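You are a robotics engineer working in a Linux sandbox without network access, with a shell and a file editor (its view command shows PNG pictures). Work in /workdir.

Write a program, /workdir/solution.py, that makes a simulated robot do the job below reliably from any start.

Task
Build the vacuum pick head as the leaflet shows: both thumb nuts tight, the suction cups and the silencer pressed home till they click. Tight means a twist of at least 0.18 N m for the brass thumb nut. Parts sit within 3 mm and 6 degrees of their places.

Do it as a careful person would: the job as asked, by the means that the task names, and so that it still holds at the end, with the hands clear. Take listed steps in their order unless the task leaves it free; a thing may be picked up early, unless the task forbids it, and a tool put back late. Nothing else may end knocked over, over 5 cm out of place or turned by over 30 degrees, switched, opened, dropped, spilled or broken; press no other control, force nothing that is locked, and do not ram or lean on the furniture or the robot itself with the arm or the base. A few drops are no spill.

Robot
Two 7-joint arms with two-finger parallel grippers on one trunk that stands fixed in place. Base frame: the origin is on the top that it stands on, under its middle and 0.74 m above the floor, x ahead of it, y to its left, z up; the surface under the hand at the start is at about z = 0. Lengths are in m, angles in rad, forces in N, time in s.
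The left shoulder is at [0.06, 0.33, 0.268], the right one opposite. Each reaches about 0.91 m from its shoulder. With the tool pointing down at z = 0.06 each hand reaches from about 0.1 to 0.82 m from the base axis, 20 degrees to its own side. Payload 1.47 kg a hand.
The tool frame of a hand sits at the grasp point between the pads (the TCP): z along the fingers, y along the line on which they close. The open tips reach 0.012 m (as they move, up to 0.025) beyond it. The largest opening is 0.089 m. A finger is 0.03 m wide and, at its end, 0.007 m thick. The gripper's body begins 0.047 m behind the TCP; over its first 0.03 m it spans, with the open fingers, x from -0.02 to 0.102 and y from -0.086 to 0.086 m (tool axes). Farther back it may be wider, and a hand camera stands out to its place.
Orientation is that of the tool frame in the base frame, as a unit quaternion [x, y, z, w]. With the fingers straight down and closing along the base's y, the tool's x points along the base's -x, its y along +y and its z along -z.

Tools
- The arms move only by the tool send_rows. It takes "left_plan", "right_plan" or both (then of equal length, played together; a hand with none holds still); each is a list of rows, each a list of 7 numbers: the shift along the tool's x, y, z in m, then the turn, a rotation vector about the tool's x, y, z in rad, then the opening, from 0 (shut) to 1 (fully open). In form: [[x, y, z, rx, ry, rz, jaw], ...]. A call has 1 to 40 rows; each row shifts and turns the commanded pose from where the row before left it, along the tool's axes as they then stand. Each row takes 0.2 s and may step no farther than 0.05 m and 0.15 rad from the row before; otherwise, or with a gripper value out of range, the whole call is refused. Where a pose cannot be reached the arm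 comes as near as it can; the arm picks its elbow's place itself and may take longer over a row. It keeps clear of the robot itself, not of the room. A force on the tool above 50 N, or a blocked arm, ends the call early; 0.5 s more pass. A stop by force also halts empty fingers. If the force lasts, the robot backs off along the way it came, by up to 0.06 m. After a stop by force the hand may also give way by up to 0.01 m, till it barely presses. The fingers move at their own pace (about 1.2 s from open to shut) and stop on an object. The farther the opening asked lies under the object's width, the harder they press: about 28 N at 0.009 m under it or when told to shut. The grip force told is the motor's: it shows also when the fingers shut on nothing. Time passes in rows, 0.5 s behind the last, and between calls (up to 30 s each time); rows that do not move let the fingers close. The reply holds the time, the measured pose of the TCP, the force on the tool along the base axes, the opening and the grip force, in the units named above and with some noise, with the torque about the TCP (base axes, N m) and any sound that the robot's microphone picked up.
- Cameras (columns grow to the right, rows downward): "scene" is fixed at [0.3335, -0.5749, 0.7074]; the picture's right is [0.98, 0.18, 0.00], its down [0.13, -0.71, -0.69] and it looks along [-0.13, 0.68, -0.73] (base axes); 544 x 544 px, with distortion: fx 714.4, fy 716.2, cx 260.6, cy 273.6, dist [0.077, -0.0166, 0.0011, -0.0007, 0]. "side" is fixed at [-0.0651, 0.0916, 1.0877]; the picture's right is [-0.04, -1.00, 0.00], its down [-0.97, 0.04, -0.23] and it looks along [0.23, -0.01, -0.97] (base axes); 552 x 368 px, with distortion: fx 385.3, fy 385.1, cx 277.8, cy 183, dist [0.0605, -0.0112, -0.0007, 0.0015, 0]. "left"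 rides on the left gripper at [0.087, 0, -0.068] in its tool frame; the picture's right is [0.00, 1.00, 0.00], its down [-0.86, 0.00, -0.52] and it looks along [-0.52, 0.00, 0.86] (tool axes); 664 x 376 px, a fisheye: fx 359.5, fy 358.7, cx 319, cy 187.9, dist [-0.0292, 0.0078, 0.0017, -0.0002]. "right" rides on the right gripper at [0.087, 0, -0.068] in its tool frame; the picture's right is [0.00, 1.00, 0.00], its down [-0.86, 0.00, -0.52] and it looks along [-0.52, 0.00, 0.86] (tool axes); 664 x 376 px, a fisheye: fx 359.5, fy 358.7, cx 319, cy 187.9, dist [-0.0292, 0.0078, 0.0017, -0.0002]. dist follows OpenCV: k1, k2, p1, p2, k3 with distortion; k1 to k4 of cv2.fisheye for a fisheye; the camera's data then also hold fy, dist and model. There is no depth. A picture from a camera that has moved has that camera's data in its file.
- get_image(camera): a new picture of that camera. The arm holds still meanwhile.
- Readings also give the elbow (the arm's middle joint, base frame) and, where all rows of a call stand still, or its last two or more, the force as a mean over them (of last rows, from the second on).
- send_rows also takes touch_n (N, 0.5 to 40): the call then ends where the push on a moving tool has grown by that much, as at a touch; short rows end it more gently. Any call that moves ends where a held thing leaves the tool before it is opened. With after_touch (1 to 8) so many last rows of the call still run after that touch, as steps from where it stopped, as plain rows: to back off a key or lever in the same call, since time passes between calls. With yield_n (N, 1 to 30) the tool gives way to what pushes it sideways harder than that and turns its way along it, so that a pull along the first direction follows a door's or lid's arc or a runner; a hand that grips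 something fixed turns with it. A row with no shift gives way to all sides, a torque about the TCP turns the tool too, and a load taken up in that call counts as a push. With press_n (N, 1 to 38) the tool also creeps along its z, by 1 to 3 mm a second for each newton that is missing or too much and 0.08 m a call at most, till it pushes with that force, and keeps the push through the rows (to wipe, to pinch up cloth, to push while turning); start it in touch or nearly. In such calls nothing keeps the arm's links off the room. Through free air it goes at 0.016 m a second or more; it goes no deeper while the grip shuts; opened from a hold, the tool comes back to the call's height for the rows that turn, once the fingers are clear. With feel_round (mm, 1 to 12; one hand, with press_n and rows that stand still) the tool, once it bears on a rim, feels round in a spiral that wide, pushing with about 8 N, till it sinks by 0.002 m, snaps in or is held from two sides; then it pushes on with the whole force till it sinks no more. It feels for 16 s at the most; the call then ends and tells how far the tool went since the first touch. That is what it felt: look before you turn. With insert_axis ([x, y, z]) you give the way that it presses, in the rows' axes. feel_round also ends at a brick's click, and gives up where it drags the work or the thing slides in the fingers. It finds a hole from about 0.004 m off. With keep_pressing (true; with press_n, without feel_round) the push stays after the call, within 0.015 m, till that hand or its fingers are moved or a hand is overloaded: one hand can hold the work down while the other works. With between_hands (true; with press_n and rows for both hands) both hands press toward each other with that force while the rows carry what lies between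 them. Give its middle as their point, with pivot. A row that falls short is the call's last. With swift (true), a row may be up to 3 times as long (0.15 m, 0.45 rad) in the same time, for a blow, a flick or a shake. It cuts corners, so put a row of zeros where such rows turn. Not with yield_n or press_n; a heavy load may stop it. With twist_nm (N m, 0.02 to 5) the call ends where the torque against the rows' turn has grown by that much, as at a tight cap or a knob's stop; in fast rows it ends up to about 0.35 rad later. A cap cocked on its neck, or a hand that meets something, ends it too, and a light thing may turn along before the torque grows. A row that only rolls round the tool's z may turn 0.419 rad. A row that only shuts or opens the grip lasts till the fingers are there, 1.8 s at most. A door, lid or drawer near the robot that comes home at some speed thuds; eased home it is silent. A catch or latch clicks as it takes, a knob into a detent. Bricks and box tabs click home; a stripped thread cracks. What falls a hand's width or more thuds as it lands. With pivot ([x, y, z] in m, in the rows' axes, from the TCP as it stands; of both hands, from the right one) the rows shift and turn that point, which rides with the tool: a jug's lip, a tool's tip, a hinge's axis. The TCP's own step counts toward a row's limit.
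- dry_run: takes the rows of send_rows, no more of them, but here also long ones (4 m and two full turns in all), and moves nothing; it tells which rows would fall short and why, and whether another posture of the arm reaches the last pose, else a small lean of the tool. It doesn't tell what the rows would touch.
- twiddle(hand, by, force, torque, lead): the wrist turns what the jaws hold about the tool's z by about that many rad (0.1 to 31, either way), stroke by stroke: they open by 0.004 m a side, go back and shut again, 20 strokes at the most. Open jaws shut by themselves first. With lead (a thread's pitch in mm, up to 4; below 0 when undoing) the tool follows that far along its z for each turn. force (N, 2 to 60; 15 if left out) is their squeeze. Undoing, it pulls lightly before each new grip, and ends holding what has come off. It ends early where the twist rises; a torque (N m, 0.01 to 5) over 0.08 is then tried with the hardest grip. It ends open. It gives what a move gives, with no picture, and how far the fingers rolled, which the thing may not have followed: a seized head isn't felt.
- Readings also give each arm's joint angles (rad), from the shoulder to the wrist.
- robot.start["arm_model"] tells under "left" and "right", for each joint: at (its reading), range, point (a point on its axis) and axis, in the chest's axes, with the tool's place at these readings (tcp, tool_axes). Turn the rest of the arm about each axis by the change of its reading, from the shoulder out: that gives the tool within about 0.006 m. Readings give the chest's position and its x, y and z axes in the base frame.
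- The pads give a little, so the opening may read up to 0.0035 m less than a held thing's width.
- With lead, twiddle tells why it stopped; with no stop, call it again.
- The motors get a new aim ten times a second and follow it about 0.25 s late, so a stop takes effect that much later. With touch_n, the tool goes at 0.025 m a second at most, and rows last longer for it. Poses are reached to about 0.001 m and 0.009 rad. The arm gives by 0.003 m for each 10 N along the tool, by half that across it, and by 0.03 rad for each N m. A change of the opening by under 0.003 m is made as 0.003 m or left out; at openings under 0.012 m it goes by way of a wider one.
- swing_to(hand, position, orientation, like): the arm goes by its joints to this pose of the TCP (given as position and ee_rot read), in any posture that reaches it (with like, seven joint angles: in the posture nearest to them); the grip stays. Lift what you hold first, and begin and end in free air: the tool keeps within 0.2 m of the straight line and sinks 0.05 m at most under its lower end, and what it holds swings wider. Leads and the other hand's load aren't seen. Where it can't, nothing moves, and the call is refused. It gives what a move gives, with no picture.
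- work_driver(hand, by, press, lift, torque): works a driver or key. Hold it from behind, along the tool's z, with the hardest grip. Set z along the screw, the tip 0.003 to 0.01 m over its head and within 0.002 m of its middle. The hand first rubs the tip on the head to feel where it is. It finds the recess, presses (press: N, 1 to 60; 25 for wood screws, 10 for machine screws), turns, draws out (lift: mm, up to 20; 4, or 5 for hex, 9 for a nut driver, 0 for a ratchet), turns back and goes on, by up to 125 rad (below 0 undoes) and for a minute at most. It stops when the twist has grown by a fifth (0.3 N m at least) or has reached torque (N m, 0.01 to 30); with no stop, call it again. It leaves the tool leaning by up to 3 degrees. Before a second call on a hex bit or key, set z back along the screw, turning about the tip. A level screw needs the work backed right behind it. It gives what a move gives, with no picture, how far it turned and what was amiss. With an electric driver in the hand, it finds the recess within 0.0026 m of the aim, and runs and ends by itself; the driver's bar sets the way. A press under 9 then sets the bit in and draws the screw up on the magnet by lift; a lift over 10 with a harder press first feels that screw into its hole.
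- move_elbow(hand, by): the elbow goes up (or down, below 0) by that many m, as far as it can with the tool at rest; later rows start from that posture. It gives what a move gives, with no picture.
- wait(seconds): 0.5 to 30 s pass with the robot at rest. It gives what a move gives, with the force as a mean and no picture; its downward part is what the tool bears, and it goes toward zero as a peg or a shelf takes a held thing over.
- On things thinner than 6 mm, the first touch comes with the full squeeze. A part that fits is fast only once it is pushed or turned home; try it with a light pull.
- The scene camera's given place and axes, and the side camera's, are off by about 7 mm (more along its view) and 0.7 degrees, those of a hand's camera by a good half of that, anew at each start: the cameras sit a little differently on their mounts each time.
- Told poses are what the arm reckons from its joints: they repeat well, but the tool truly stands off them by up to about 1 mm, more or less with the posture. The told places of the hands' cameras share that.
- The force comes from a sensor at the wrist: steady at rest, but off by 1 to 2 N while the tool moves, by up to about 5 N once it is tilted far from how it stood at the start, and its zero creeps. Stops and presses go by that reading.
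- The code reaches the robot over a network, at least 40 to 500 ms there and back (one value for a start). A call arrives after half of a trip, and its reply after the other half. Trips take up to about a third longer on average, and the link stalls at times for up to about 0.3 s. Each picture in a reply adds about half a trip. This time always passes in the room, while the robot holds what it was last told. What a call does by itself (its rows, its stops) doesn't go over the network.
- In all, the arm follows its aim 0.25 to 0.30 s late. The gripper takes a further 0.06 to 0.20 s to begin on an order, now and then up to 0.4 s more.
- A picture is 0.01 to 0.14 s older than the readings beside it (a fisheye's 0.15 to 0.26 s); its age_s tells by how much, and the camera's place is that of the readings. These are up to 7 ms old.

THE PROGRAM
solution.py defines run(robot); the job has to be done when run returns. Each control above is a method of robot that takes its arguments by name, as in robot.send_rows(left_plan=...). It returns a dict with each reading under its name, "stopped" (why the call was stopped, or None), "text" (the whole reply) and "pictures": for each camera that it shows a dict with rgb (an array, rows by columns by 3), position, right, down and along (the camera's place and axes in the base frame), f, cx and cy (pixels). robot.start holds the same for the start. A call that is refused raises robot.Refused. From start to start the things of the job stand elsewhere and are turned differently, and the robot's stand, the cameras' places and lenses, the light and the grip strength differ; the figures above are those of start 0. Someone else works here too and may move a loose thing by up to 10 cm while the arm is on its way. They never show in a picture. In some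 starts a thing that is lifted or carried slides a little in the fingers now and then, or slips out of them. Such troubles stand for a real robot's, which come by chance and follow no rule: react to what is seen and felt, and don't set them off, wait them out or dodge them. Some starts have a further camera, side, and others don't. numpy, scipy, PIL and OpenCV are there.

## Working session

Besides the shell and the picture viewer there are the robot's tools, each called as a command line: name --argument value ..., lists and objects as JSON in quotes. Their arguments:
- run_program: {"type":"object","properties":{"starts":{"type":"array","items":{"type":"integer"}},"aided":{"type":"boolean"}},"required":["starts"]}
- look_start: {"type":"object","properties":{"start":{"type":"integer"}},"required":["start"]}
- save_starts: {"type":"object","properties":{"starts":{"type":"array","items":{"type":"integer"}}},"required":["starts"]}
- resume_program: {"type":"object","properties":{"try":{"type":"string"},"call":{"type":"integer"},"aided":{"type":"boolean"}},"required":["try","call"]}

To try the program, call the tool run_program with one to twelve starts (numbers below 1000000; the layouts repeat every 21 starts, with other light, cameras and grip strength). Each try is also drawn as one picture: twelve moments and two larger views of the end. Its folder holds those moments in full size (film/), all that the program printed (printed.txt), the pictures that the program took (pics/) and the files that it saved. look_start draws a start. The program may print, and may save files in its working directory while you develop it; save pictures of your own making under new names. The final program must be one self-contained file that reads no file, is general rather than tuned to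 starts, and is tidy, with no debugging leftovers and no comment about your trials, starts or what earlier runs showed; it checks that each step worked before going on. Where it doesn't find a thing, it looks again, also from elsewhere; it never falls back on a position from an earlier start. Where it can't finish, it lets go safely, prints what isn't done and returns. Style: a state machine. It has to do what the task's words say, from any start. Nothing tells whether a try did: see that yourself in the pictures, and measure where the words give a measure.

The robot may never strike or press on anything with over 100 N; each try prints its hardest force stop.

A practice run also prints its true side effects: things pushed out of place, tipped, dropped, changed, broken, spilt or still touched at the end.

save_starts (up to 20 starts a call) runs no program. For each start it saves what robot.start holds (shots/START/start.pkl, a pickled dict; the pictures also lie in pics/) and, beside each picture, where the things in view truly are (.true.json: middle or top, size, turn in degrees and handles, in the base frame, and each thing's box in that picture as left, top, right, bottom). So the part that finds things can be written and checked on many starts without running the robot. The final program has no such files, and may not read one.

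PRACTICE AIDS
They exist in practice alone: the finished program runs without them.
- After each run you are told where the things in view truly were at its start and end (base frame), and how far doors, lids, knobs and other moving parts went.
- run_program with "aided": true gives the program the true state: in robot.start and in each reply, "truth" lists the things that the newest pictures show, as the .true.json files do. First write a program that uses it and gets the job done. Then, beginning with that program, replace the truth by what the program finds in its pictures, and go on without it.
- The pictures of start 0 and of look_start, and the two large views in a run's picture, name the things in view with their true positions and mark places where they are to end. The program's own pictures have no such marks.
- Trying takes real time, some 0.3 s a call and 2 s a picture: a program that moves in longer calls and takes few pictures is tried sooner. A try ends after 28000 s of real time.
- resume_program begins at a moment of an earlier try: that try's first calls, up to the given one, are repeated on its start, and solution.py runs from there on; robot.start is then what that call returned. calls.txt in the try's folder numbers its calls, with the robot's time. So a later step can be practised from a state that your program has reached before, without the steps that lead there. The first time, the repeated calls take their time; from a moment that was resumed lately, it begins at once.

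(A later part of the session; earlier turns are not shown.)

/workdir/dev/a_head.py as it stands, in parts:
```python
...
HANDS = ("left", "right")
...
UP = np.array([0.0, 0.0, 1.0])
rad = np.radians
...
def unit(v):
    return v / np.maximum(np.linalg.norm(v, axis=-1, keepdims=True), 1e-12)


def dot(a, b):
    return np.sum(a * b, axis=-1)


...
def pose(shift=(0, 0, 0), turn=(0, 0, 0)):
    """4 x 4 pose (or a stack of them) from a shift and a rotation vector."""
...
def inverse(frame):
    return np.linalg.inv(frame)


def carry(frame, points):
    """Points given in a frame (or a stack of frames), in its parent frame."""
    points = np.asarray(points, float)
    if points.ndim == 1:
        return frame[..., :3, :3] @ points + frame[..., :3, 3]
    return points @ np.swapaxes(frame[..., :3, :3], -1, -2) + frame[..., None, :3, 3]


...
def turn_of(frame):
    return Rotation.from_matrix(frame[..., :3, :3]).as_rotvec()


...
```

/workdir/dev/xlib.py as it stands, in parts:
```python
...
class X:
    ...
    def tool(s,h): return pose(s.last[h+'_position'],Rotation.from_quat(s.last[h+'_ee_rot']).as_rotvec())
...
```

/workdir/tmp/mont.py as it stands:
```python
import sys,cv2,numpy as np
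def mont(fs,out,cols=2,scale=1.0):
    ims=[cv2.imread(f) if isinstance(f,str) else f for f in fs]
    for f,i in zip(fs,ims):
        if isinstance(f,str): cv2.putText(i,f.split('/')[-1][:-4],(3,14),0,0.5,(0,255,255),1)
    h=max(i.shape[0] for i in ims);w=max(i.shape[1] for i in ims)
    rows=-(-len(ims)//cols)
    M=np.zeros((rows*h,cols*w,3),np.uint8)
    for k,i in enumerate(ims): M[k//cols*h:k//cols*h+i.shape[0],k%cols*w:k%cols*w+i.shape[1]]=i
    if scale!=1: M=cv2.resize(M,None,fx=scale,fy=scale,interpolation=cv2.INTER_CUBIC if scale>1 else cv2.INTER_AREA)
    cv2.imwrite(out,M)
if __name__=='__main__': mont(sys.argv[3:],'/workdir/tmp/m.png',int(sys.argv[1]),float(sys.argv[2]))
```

View /workdir/tmp/m.png

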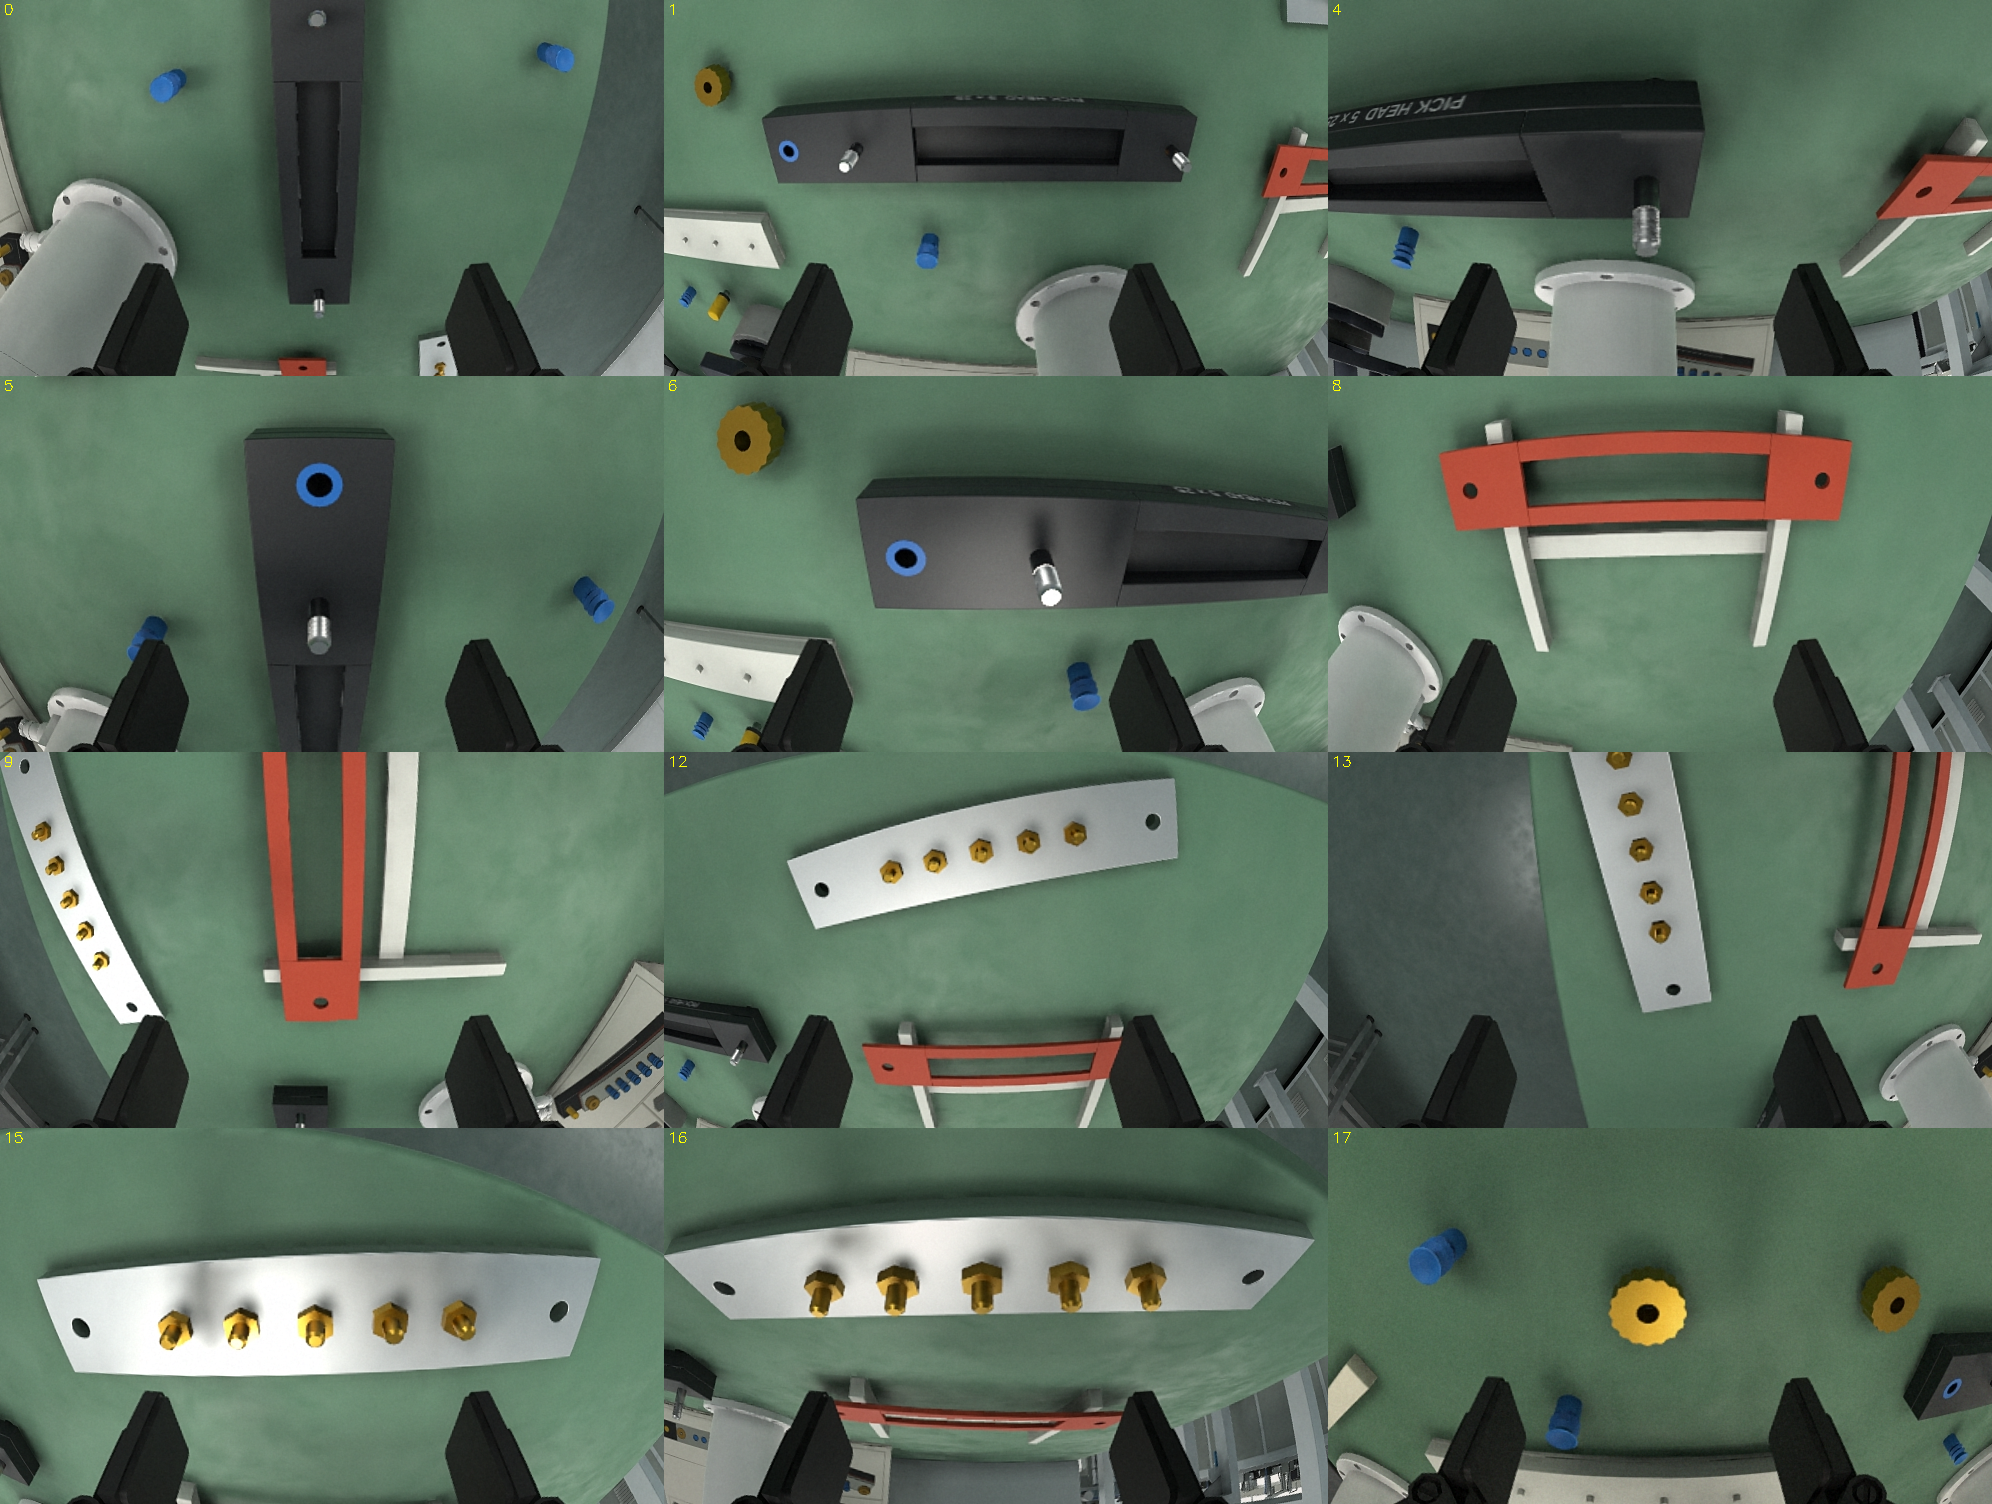

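```bash
cd /workdir; python3 - <<'E'
import pickle,sys,cv2,numpy as np
sys.path.insert(0,'tmp')
from mont import mont
L=pickle.load(open('runs/006_start10/log.pkl','rb'))
def im(i,box=None,s=1):
    a=L[i]['pic']['rgb'][...,::-1].copy()
    if box: a=a[box[1]:box[1]+box[3],box[0]:box[0]+box[2]]
    a=cv2.resize(a,None,fx=s,fy=s,interpolation=cv2.INTER_CUBIC)
    cv2.putText(a,str(i),(3,14),0,0.5,(0,255,255),1); return a
g=lambda a:(255*(a/255.)**0.5).astype(np.uint8)
mont([im(24,(210,100,221,125),3),im(20,(210,110,221,125),3),im(26),g(im(31)),g(im(34)),g(im(36))],'tmp/m.png',3,1)
for i in (31,32,33,34,35,36): print(L[i]['read']['left_opening'],end=' ')
l=L[31];p=l['pic'];print({k:v for k,v in p.items() if k!='rgb'},l['read']['left_position'],l['read']['left_ee_rot'])
E
```

```text
0.0888 0.07 0.05 0.03 0.0149 0.0 {'position': array([0.4469, 0.3004, 0.1493]), 'right': array([-0.0051, -1.    , -0.0021]), 'down': array([-0.8561,  0.0033,  0.5167]), 'along': array([-0.5167,  0.0043, -0.8561]), 'f': 359.5, 'cx': 319.0, 'cy': 187.9, 'fy': 358.7, 'dist': array([-0.0292,  0.0078,  0.0017, -0.0002]), 'model': 'fisheye', 'age_s': 0.219} [0.3606, 0.3005, 0.081] [1.0, -0.002, 0.001, -0.001]
```

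View /workdir/tmp/m.png

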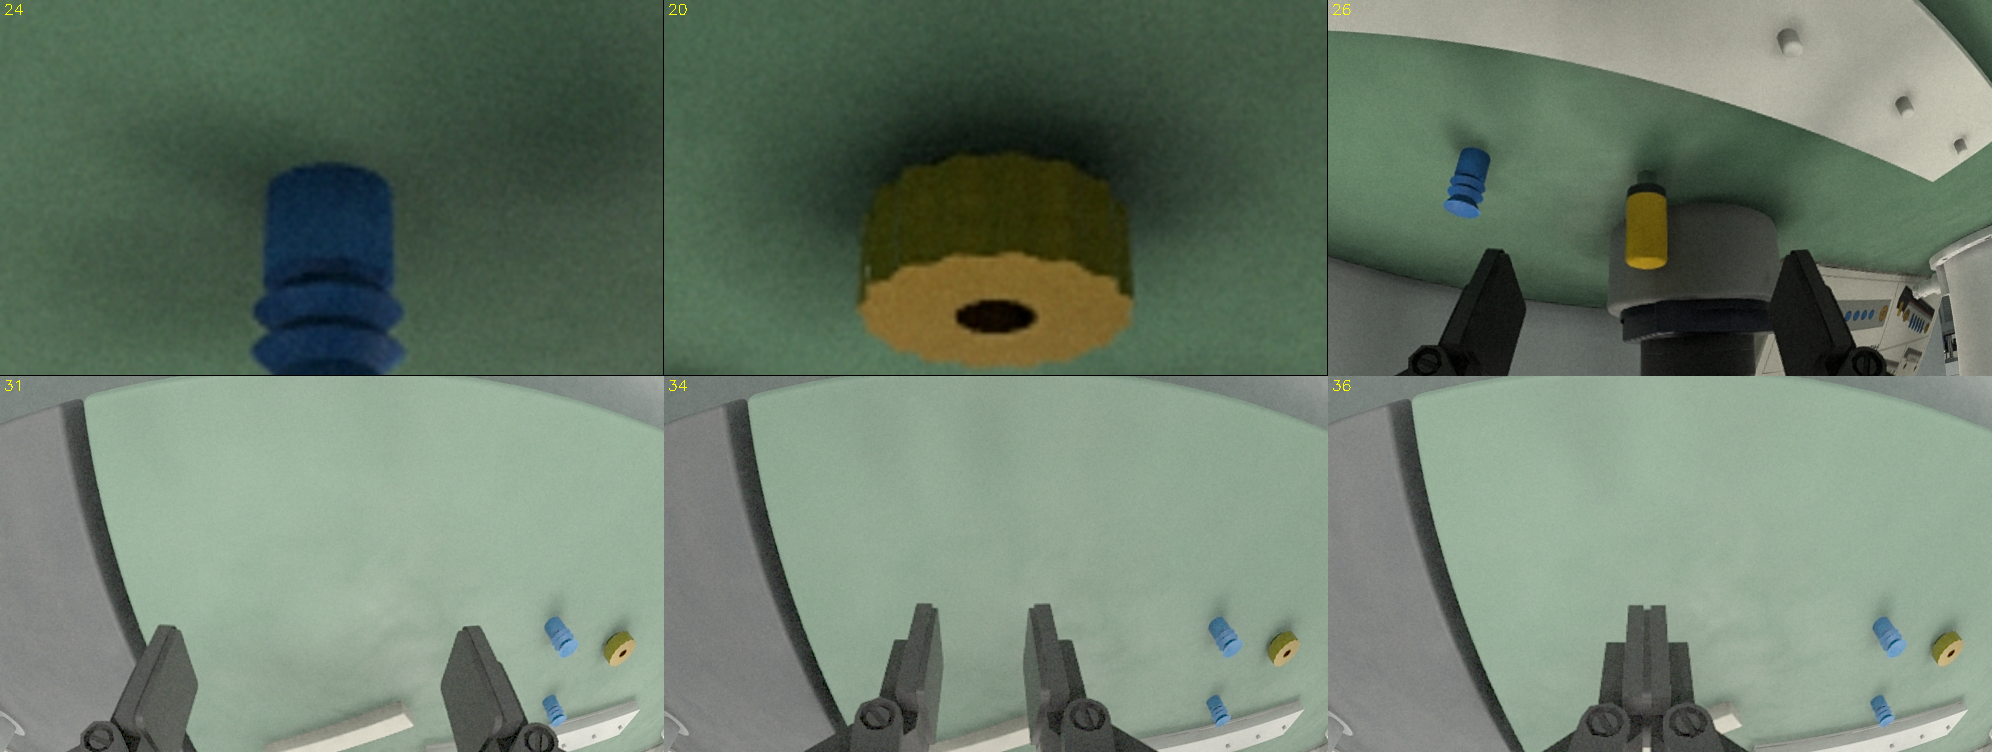

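```bash
cd /workdir; cat > tmp/col.py <<'E'
exec(open('dev/a_head.py').read())
import pickle,sys
sys.path.insert(0,'tmp')
from lay import things
M=[]
for s in range(40):
    d=pickle.load(open(f'shots/{s}/start.pkl','rb'))
    o=[]
    for h in HANDS:
        p=d['pictures'][h];T=pose(d[h+'_position'],Rotation.from_quat(d[h+'_ee_rot']).as_rotvec())
        C=np.eye(4);C[:3,:3]=np.array([p['right'],p['down'],p['along']]).T;C[:3,3]=p['position']
        m=inverse(T)@C;M.append(m[:3].ravel())
        a=p['rgb'].astype(float);g=(a[...,1]>1.15*a[...,0])&(a[...,1]>1.1*a[...,2])&(a[...,1]>50)
        o.append((h[0],p['f'],p['cx'],p['cy'],np.median(a[g],0).astype(int).tolist() if g.sum()>3000 else None))
    p=d['pictures']['side'];a=p['rgb'].astype(float);g=(a[...,1]>1.2*a[...,0])&(a[...,1]>1.1*a[...,2])&(a[...,1]>50)
    if s<21: print(s,o,np.median(a[g],0))
M=np.array(M);print(M.mean(0).reshape(3,4).round(5),M.std(0).reshape(3,4).round(5))
E
python3 tmp/col.py; python3 -c "
import sys; sys.path.insert(0,'tmp')
from mont import mont
mont([f'shots/{s}/pics/000_side.png' for s in range(12,40)],'tmp/m.png',7,0.45)"
```

```text
0 [('l', 359.5, 319.0, 187.9, [87, 119, 96]), ('r', 359.5, 319.0, 187.9, [93, 123, 98])] [ 83. 109.  89.]
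1 [('l', 359.5, 319.0, 187.9, [76, 99, 77]), ('r', 359.5, 319.0, 187.9, [101, 132, 103])] [105. 136. 110.]
2 [('l', 359.5, 319.0, 187.9, [72, 102, 86]), ('r', 359.5, 319.0, 187.9, [87, 120, 100])] [ 86. 122. 103.]
3 [('l', 359.5, 319.0, 187.9, [68, 100, 84]), ('r', 359.5, 319.0, 187.9, [75, 95, 73])] [ 76. 104.  88.]
4 [('l', 359.5, 319.0, 187.9, [80, 117, 97]), ('r', 359.5, 319.0, 187.9, [89, 134, 113])] [ 85. 120.  98.]
5 [('l', 359.5, 319.0, 187.9, [91, 128, 109]), ('r', 359.5, 319.0, 187.9, [85, 119, 101])] [ 97. 127. 106.]
6 [('l', 359.5, 319.0, 187.9, [94, 138, 122]), ('r', 359.5, 319.0, 187.9, [106, 150, 132])] [105. 147. 130.]
7 [('l', 359.5, 319.0, 187.9, [81, 112, 96]), ('r', 359.5, 319.0, 187.9, [116, 165, 147])] [104. 140. 123.]
8 [('l', 359.5, 319.0, 187.9, [101, 132, 107]), ('r', 359.5, 319.0, 187.9, [83, 115, 94])] [ 88. 123. 100.]
9 [('l', 359.5, 319.0, 187.9, [78, 108, 91]), ('r', 359.5, 319.0, 187.9, [92, 128, 110])] [ 79. 110.  96.]
10 [('l', 359.5, 319.0, 187.9, [80, 107, 83]), ('r', 359.5, 319.0, 187.9, [98, 132, 107])] [ 91. 119.  98.]
11 [('l', 359.5, 319.0, 187.9, [82, 110, 90]), ('r', 359.5, 319.0, 187.9, [102, 141, 118])] [ 97. 139. 118.]
12 [('l', 359.5, 319.0, 187.9, [107, 152, 125]), ('r', 359.5, 319.0, 187.9, [95, 137, 113])] [ 84. 120. 100.]
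13 [('l', 359.5, 319.0, 187.9, [67, 98, 83]), ('r', 359.5, 319.0, 187.9, [91, 132, 116])] [ 87. 121. 104.]
14 [('l', 359.5, 319.0, 187.9, [119, 168, 137]), ('r', 359.5, 319.0, 187.9, [78, 93, 82])] [ 77. 110.  90.]
15 [('l', 359.5, 319.0, 187.9, [84, 128, 114]), ('r', 359.5, 319.0, 187.9, [97, 133, 111])] [ 93. 128. 107.]
16 [('l', 359.5, 319.0, 187.9, [77, 104, 86]), ('r', 359.5, 319.0, 187.9, [82, 112, 89])] [71. 92. 72.]
17 [('l', 359.5, 319.0, 187.9, [88, 122, 105]), ('r', 359.5, 319.0, 187.9, [77, 108, 92])] [ 92. 126. 106.]
18 [('l', 359.5, 319.0, 187.9, [91, 129, 108]), ('r', 359.5, 319.0, 187.9, [75, 106, 89])] [ 81. 113.  93.]
19 [('l', 359.5, 319.0, 187.9, [112, 153, 129]), ('r', 359.5, 319.0, 187.9, None)] [ 96. 126. 109.]
20 [('l', 359.5, 319.0, 187.9, [83, 113, 92]), ('r', 359.5, 319.0, 187.9, [84, 115, 92])] [ 79. 101.  79.]
[[ 4.0000e-05 -8.5590e-01 -5.1716e-01  8.6570e-02]
 [ 1.0000e+00 -6.0000e-05  1.7000e-04  1.0000e-05]
 [-1.8000e-04 -5.1716e-01  8.5590e-01 -6.8300e-02]] [[0.00106 0.00056 0.00092 0.00048]
 [0.      0.00103 0.00096 0.00039]
 [0.00094 0.00092 0.00056 0.00043]]
```

View /workdir/tmp/m.png

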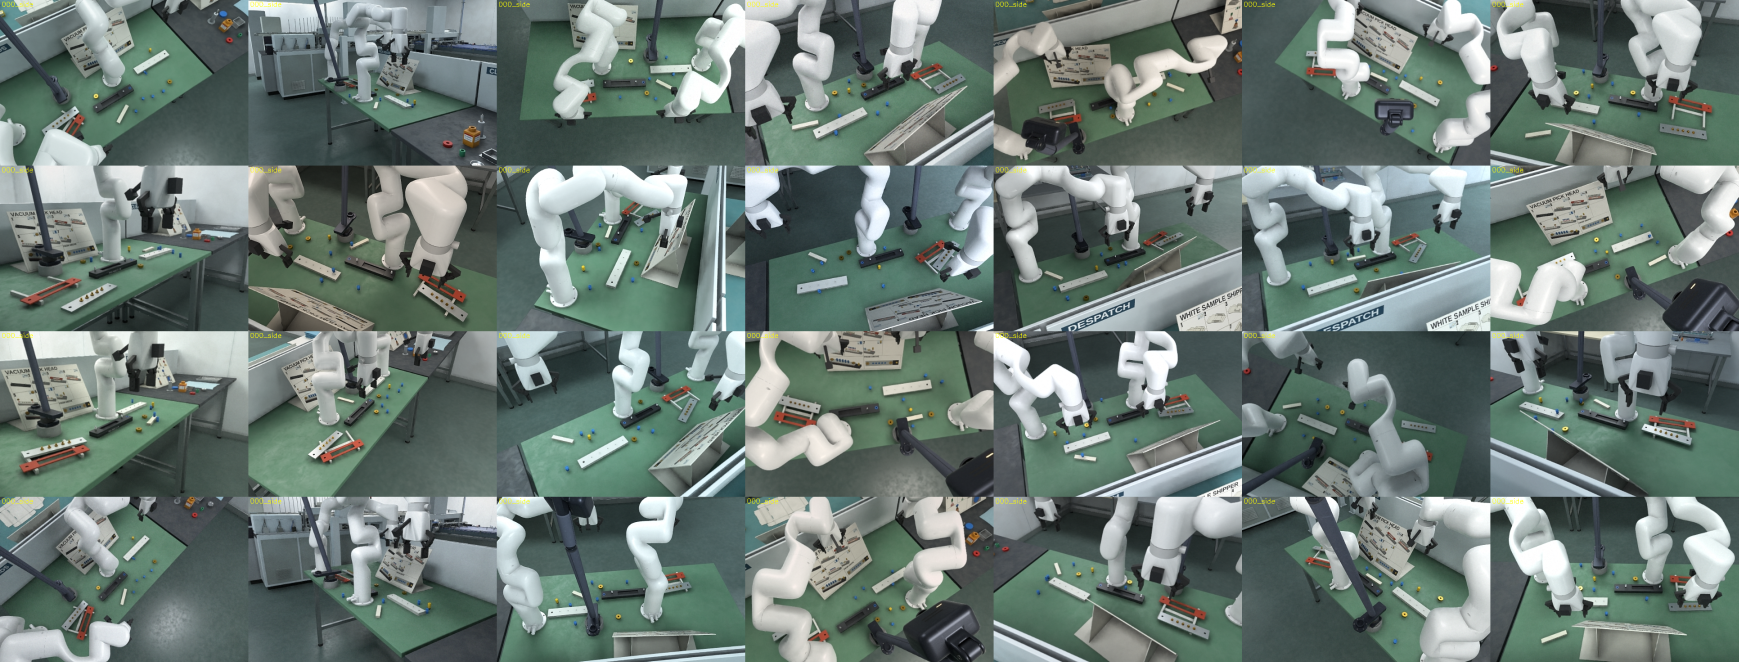

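```bash
cd /workdir; cat > tmp/t2.py <<'E'
exec(open('dev/a_head.py').read())
import pickle
L=pickle.load(open('runs/006_start10/log.pkl','rb'))
for i,l in enumerate(L):
    h=l['cam'];d=l['read'];p=l['pic']
    T=pose(d[h+'_position'],Rotation.from_quat(d[h+'_ee_rot']).as_rotvec())
    C=np.eye(4);C[:3,:3]=np.array([p['right'],p['down'],p['along']]).T;C[:3,3]=p['position']
    M=np.eye(4);M[:3]=[[0,-.8559,-.51716,.08657],[1,0,0,0],[0,-.51716,.8559,-.0683]]
    e=C@inverse(M)
    if i%3==0 or i>30: print(i,h[0],((e[:3,3]-T[:3,3])*1000).round(2),((inverse(T)@e)[:3,3]*1000).round(2),(turn_of(inverse(T)@e)*1000).round(1))
E
python3 tmp/t2.py
```

```text
0 r [0.33 0.01 0.12] [ 0.01  0.33 -0.12] [ 2.3 -0.4  0.9]
3 r [ 0.13 -0.21  0.26] [-0.1   0.24 -0.24] [ 2.4 -1.9  0.7]
6 r [-0.06  0.02 -0.04] [-0.06 -0.02  0.04] [ 0.8 -0.2 -0.1]
9 r [ 0.71 -0.02  0.34] [ 0.02 -0.71 -0.34] [-0.9 -1.9  1.5]
12 r [0.33 0.45 0.18] [ 0.33 -0.45 -0.18] [ 0.4 -0.6  0.5]
15 r [-0.21  0.43  0.01] [-0.13 -0.46 -0.01] [ 2.3 -1.6  0.1]
18 l [-0.32  0.41 -0.25] [-0.41  0.32  0.25] [-0.1 -0.6  1.1]
21 l [-0.28  0.53 -0.36] [-0.6  -0.02  0.37] [-1.7 -1.   0.4]
24 l [-0.55  0.88  0.04] [-0.77 -0.49  0.49] [ 0.1 -0.5  0.9]
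27 l [-0.28  0.42  0.18] [-0.28 -0.42 -0.18] [-0.5 -0.6  0.1]
30 l [-0.5   0.55 -0.35] [-0.16 -0.72  0.35] [ 0.7 -0.5  1.8]
31 l [-0.23  0.47 -0.04] [-0.23 -0.47  0.04] [ 0.  -1.5  1.1]
32 l [-0.24  0.38 -0.03] [-0.24 -0.38  0.03] [ 0.1 -1.6  1.2]
33 l [-0.24  0.38 -0.03] [-0.24 -0.38  0.03] [ 0.1 -1.6  1.1]
34 l [-0.24  0.38 -0.03] [-0.24 -0.38  0.03] [ 0.2 -1.6  1.1]
35 l [-0.24  0.38 -0.03] [-0.24 -0.38  0.03] [ 0.2 -1.6  1.1]
36 l [-0.25  0.38 -0.12] [-0.25 -0.38  0.12] [ 0.2 -1.7  1.1]
```

```bash
cd /workdir
cat > tmp/vcore.py <<'E'
MOUNT=np.eye(4);MOUNT[:3]=[[0,-.8559,-.51716,.08657],[1,0,0,0],[0,-.51716,.8559,-.0683]]
class V:
    def __init__(s,l,mounts,told=False):
        s.hand=h=l['cam'];d=l['read'];p=s.p=l['pic'];s.mounts=mounts;s.tag=l['tag'];s.w=d[h+'_opening']
        s.tool=pose(d[h+'_position'],Rotation.from_quat(d[h+'_ee_rot']).as_rotvec())
        if told:
            C=np.eye(4);C[:3,:3]=Rotation.from_matrix(np.array([p['right'],p['down'],p['along']]).T).as_matrix();C[:3,3]=p['position'];s.tool=C@inverse(MOUNT)
        a=cv2.GaussianBlur(p['rgb'].astype(np.float32),(0,0),.6);R,G,B=a.transpose(2,0,1);S=R+G+B+30
        s.ch=dict(light=np.sqrt((R+10)/255),dark=1-(R+G+B)/400,blue=np.clip(((B-G)/S+.03)/.17,0,1),yellow=np.clip(((np.minimum(R,G)-B)/S+.02)/.16,0,1),red=np.clip(((R-G)/S+.05)/.35,0,1))
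    @property
    def frame(s): return s.tool@s.mounts[s.hand]
    def project(s,P,frame=None):
        c=carry(inverse(s.frame if frame is None else frame),P);r=np.hypot(c[...,0],c[...,1])+1e-12;t=np.arctan2(r,c[...,2]);k=s.p['dist'];t2=t*t
        d=t*(1+t2*(k[0]+t2*(k[1]+t2*(k[2]+t2*k[3]))))/r
        return np.stack([s.p['f']*c[...,0]*d+s.p['cx'],s.p['fy']*c[...,1]*d+s.p['cy']],-1)
    def sample(s,ch,uv): return ndimage.map_coordinates(s.ch[ch],[uv[...,1],uv[...,0]],order=1,mode='nearest')
def ring(x,y,z,r,n=24,hole=False):
    a=np.arange(n)*2*np.pi/n;o=np.c_[np.cos(a),np.sin(a),0*a]
    return np.c_[o*r+[x,y,z],np.cross(UP,o),-o if hole else o]
def rect(x,y,z,a,b,hole=False,n=(20,6)):
    o=[]
    for s in(1,-1):
        t=np.linspace(-.95,.95,n[0]);o.append(np.c_[x+t*a,0*t+y+s*b,0*t+z,np.tile([1,0,0,0,-s if hole else s,0],(len(t),1))])
        t=np.linspace(-.8,.8,n[1]);o.append(np.c_[0*t+x+s*a,y+t*b,0*t+z,np.tile([0,1,0,-s if hole else s,0,0],(len(t),1))])
    return np.vstack(o)
def match(v,P,Tn,O,ch,reach):
    uv=v.project(P);t=unit(v.project(P+1e-4*Tn)-uv);n=np.c_[t[:,1],-t[:,0]];n*=np.sign(dot(n,v.project(P+1e-4*O)-uv))[:,None]
    s=np.arange(-reach-1,reach+1.01,.25)
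    pr=v.sample(ch,uv[:,None]+s[:,None]*n[:,None]);g=pr[:,:-8]-pr[:,8:];s=s[4:-4]
    k=np.argmax(g*np.exp(-.5*(s/reach)**2),1)
    for _ in range(4):
        k=np.clip(k,1,len(s)-2);i=np.arange(len(k));k=k+np.argmax(np.c_[g[i,k-1],g[i,k],g[i,k+1]],1)-1
    k=np.clip(k,1,len(s)-2);a,b,c=g[i,k-1],g[i,k],g[i,k+1]
    off=s[k]+.25*np.clip(.5*(a-c)/np.minimum(a-2*b+c,-1e-6),-1,1)
    ok=(b>.08)&(k>1)&(k<len(s)-2)&(uv>4).all(1)&(uv<[660,372]).all(1)
    return uv+off[:,None]*n,n,ok
E
cat > tmp/ba.py <<'E'
exec(open('dev/a_head.py').read());exec(open('tmp/vcore.py').read())
import pickle,sys
L=pickle.load(open('runs/006_start10/log.pkl','rb'))
told=int(sys.argv[1]);mounts={h:MOUNT for h in HANDS}
Vs=[V(l,mounts,told) for l in L]
# initial point BA from blobs
def blobs(v,kind):
    a=v.p['rgb'].astype(float);o=[]
    m={'port':v.ch['blue']>.5,'nut':(v.ch['yellow']>.5)&(a[...,0]>110),'gasket':v.ch['red']>.6,'plate':a[...,0]>135}[kind].astype(np.uint8)
    cs,hi=cv2.findContours(m,cv2.RETR_CCOMP,cv2.CHAIN_APPROX_NONE)
    for c,q in zip(cs,hi[0] if len(cs) else []):
        if q[3]>=0 and 14<len(c)<130:
            (x,y),(p,r),_=cv2.fitEllipse(c)
            if abs(cv2.contourArea(c)/(np.pi*p*r/4)-1)<.06: o.append((x,y))
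    return np.array(o)
def P(c,yaw,s,z): return [c[0]+s*np.cos(rad(yaw)),c[1]+s*np.sin(rad(yaw)),z]
pts=[('port',[.24,-.1175,.022]),('nut',[.289,-.047,.016]),('nut',[.284,.062,.016])]+[('gasket',P((.225,-.584),91,s,.018)) for s in(.095,-.095)]+[('plate',P((.389,-.561),-78,s,.008)) for s in(.095,-.095)]
obs=[]
for i,v in enumerate(Vs):
    for j,(k,p) in enumerate(pts):
        b=blobs(v,k)
        if len(b):
            d=np.linalg.norm(b-v.project(np.array(p)),axis=1)
            if d.min()<24: obs.append((i,j,b[d.argmin()]))
def setm(x):
    for n,h in enumerate(HANDS): mounts[h]=MOUNT@pose(x[6*n:6*n+3],x[6*n+3:6*n+6])
def res(x):
    setm(x);Q=x[12:].reshape(-1,3)
    return np.r_[np.concatenate([Vs[i].project(Q[j])-u for i,j,u in obs]),x[:12]/.02]
r=least_squares(res,np.r_[np.zeros(12),np.ravel([p for k,p in pts])],loss='soft_l1',x_scale=1e-3)
e=res(r.x)[:-12];print(len(obs),'rms',np.sqrt(np.mean(e**2)).round(2),'med',np.median(abs(e)).round(2));print((r.x[:12]*1000).reshape(2,6).round(2));print((r.x[12:].reshape(-1,3)*1000).round(1))
pickle.dump(r.x,open('tmp/ba0.pkl','wb'))
E
python3 tmp/ba.py 1; python3 tmp/ba.py 0
```

```text
45 rms 1.32 med 0.18
[[ 0.87  0.53 -2.78 -3.89 -5.37 -3.08]
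 [ 0.72 -2.28  6.17 -1.44  3.13 -0.3 ]]
[[ 240.2 -112.3   25.4]
 [ 288.8  -46.4   17. ]
 [ 283.2   62.7   16.2]
 [ 223.3 -486.7   17.4]
 [ 228.2 -681.4   16.7]
 [ 410.6 -655.9    8.7]
 [ 369.5 -466.2    8.9]]
45 rms 1.33 med 0.23
[[ 0.56  0.42 -2.28 -3.64 -4.46 -2.15]
 [ 1.01 -2.33  6.75 -0.54  0.46  2.39]]
[[ 240.1 -112.4   24.7]
 [ 289.   -46.8   16.7]
 [ 283.6   62.3   16.1]
 [ 223.1 -486.6   16.3]
 [ 228.  -681.    16.4]
 [ 410.3 -656.2    8.4]
 [ 369.4 -466.4    8.1]]
```

```bash
cd /workdir; cat > tmp/t3.py <<'E'
exec(open('dev/a_head.py').read());exec(open('tmp/vcore.py').read())
import pickle,sys
sys.path.insert(0,'tmp');from mont import mont
L=pickle.load(open('runs/006_start10/log.pkl','rb'));x=pickle.load(open('tmp/ba0.pkl','rb'))
mounts={h:MOUNT@pose(x[6*n:6*n+3],x[6*n+3:6*n+6]) for n,h in enumerate(HANDS)}
def tip(w): return .012+np.sqrt(.055**2-(w/2-.009)**2)-.04204
def show(i,box,K,segs,gam=.5):
    v=V(L[i],mounts);a=(255*(v.p['rgb'][box[1]:box[1]+box[3],box[0]:box[0]+box[2],::-1]/255.)**gam).astype(np.uint8)
    a=cv2.resize(a,None,fx=K,fy=K,interpolation=cv2.INTER_CUBIC)
    for P in segs(v):
        uv=(v.project(P)-box[:2]+.5)*K-.5;cv2.polylines(a,[np.round(uv*16).astype(np.int32)],False,(0,0,255),1,cv2.LINE_AA,4)
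    return a
def fing(v):
    o=[];w=v.w;z=tip(w)
    for s in(1,-1):
        for y0,y1,z0,z1 in((0,.007,0,-.04),(.007,.012,-.016,-.04)):
            c=[(.015,y0,z0),(.015,y1,z0),(.015,y1,z1)]
            if y0==0:c=[(-.015,y0,z1),(-.015,y0,z0)]+c
            c=np.array(c)+[0,w/2,z];c[:,1]*=s
            o.append(carry(v.tool,np.vstack([np.linspace(a,b,8) for a,b in zip(c,c[1:])])))
    return o
def cup(c,prof):
    return lambda v:[ring(*c,z,r,40)[:,:3] for z,r in prof]
mont([show(31,(60,236,160,140),4,fing),show(34,(190,216,160,140),4,fing),show(36,(240,216,160,140),4,fing),
 show(24,(280,145,80,105),6,cup((.3087,.1452),[(0,.0065),(.025,.0075)]),.7),show(26,(275,160,90,115),5,cup((.0607,.052),[(0,.004),(.039,.008)]),.7),show(4,(270,160,100,105),6,cup((.24,-.3565),[(.024,.004),(.048,.004)]),.5)],'tmp/m.png',3)
E
python3 tmp/t3.py
```

```text
(no output)
```

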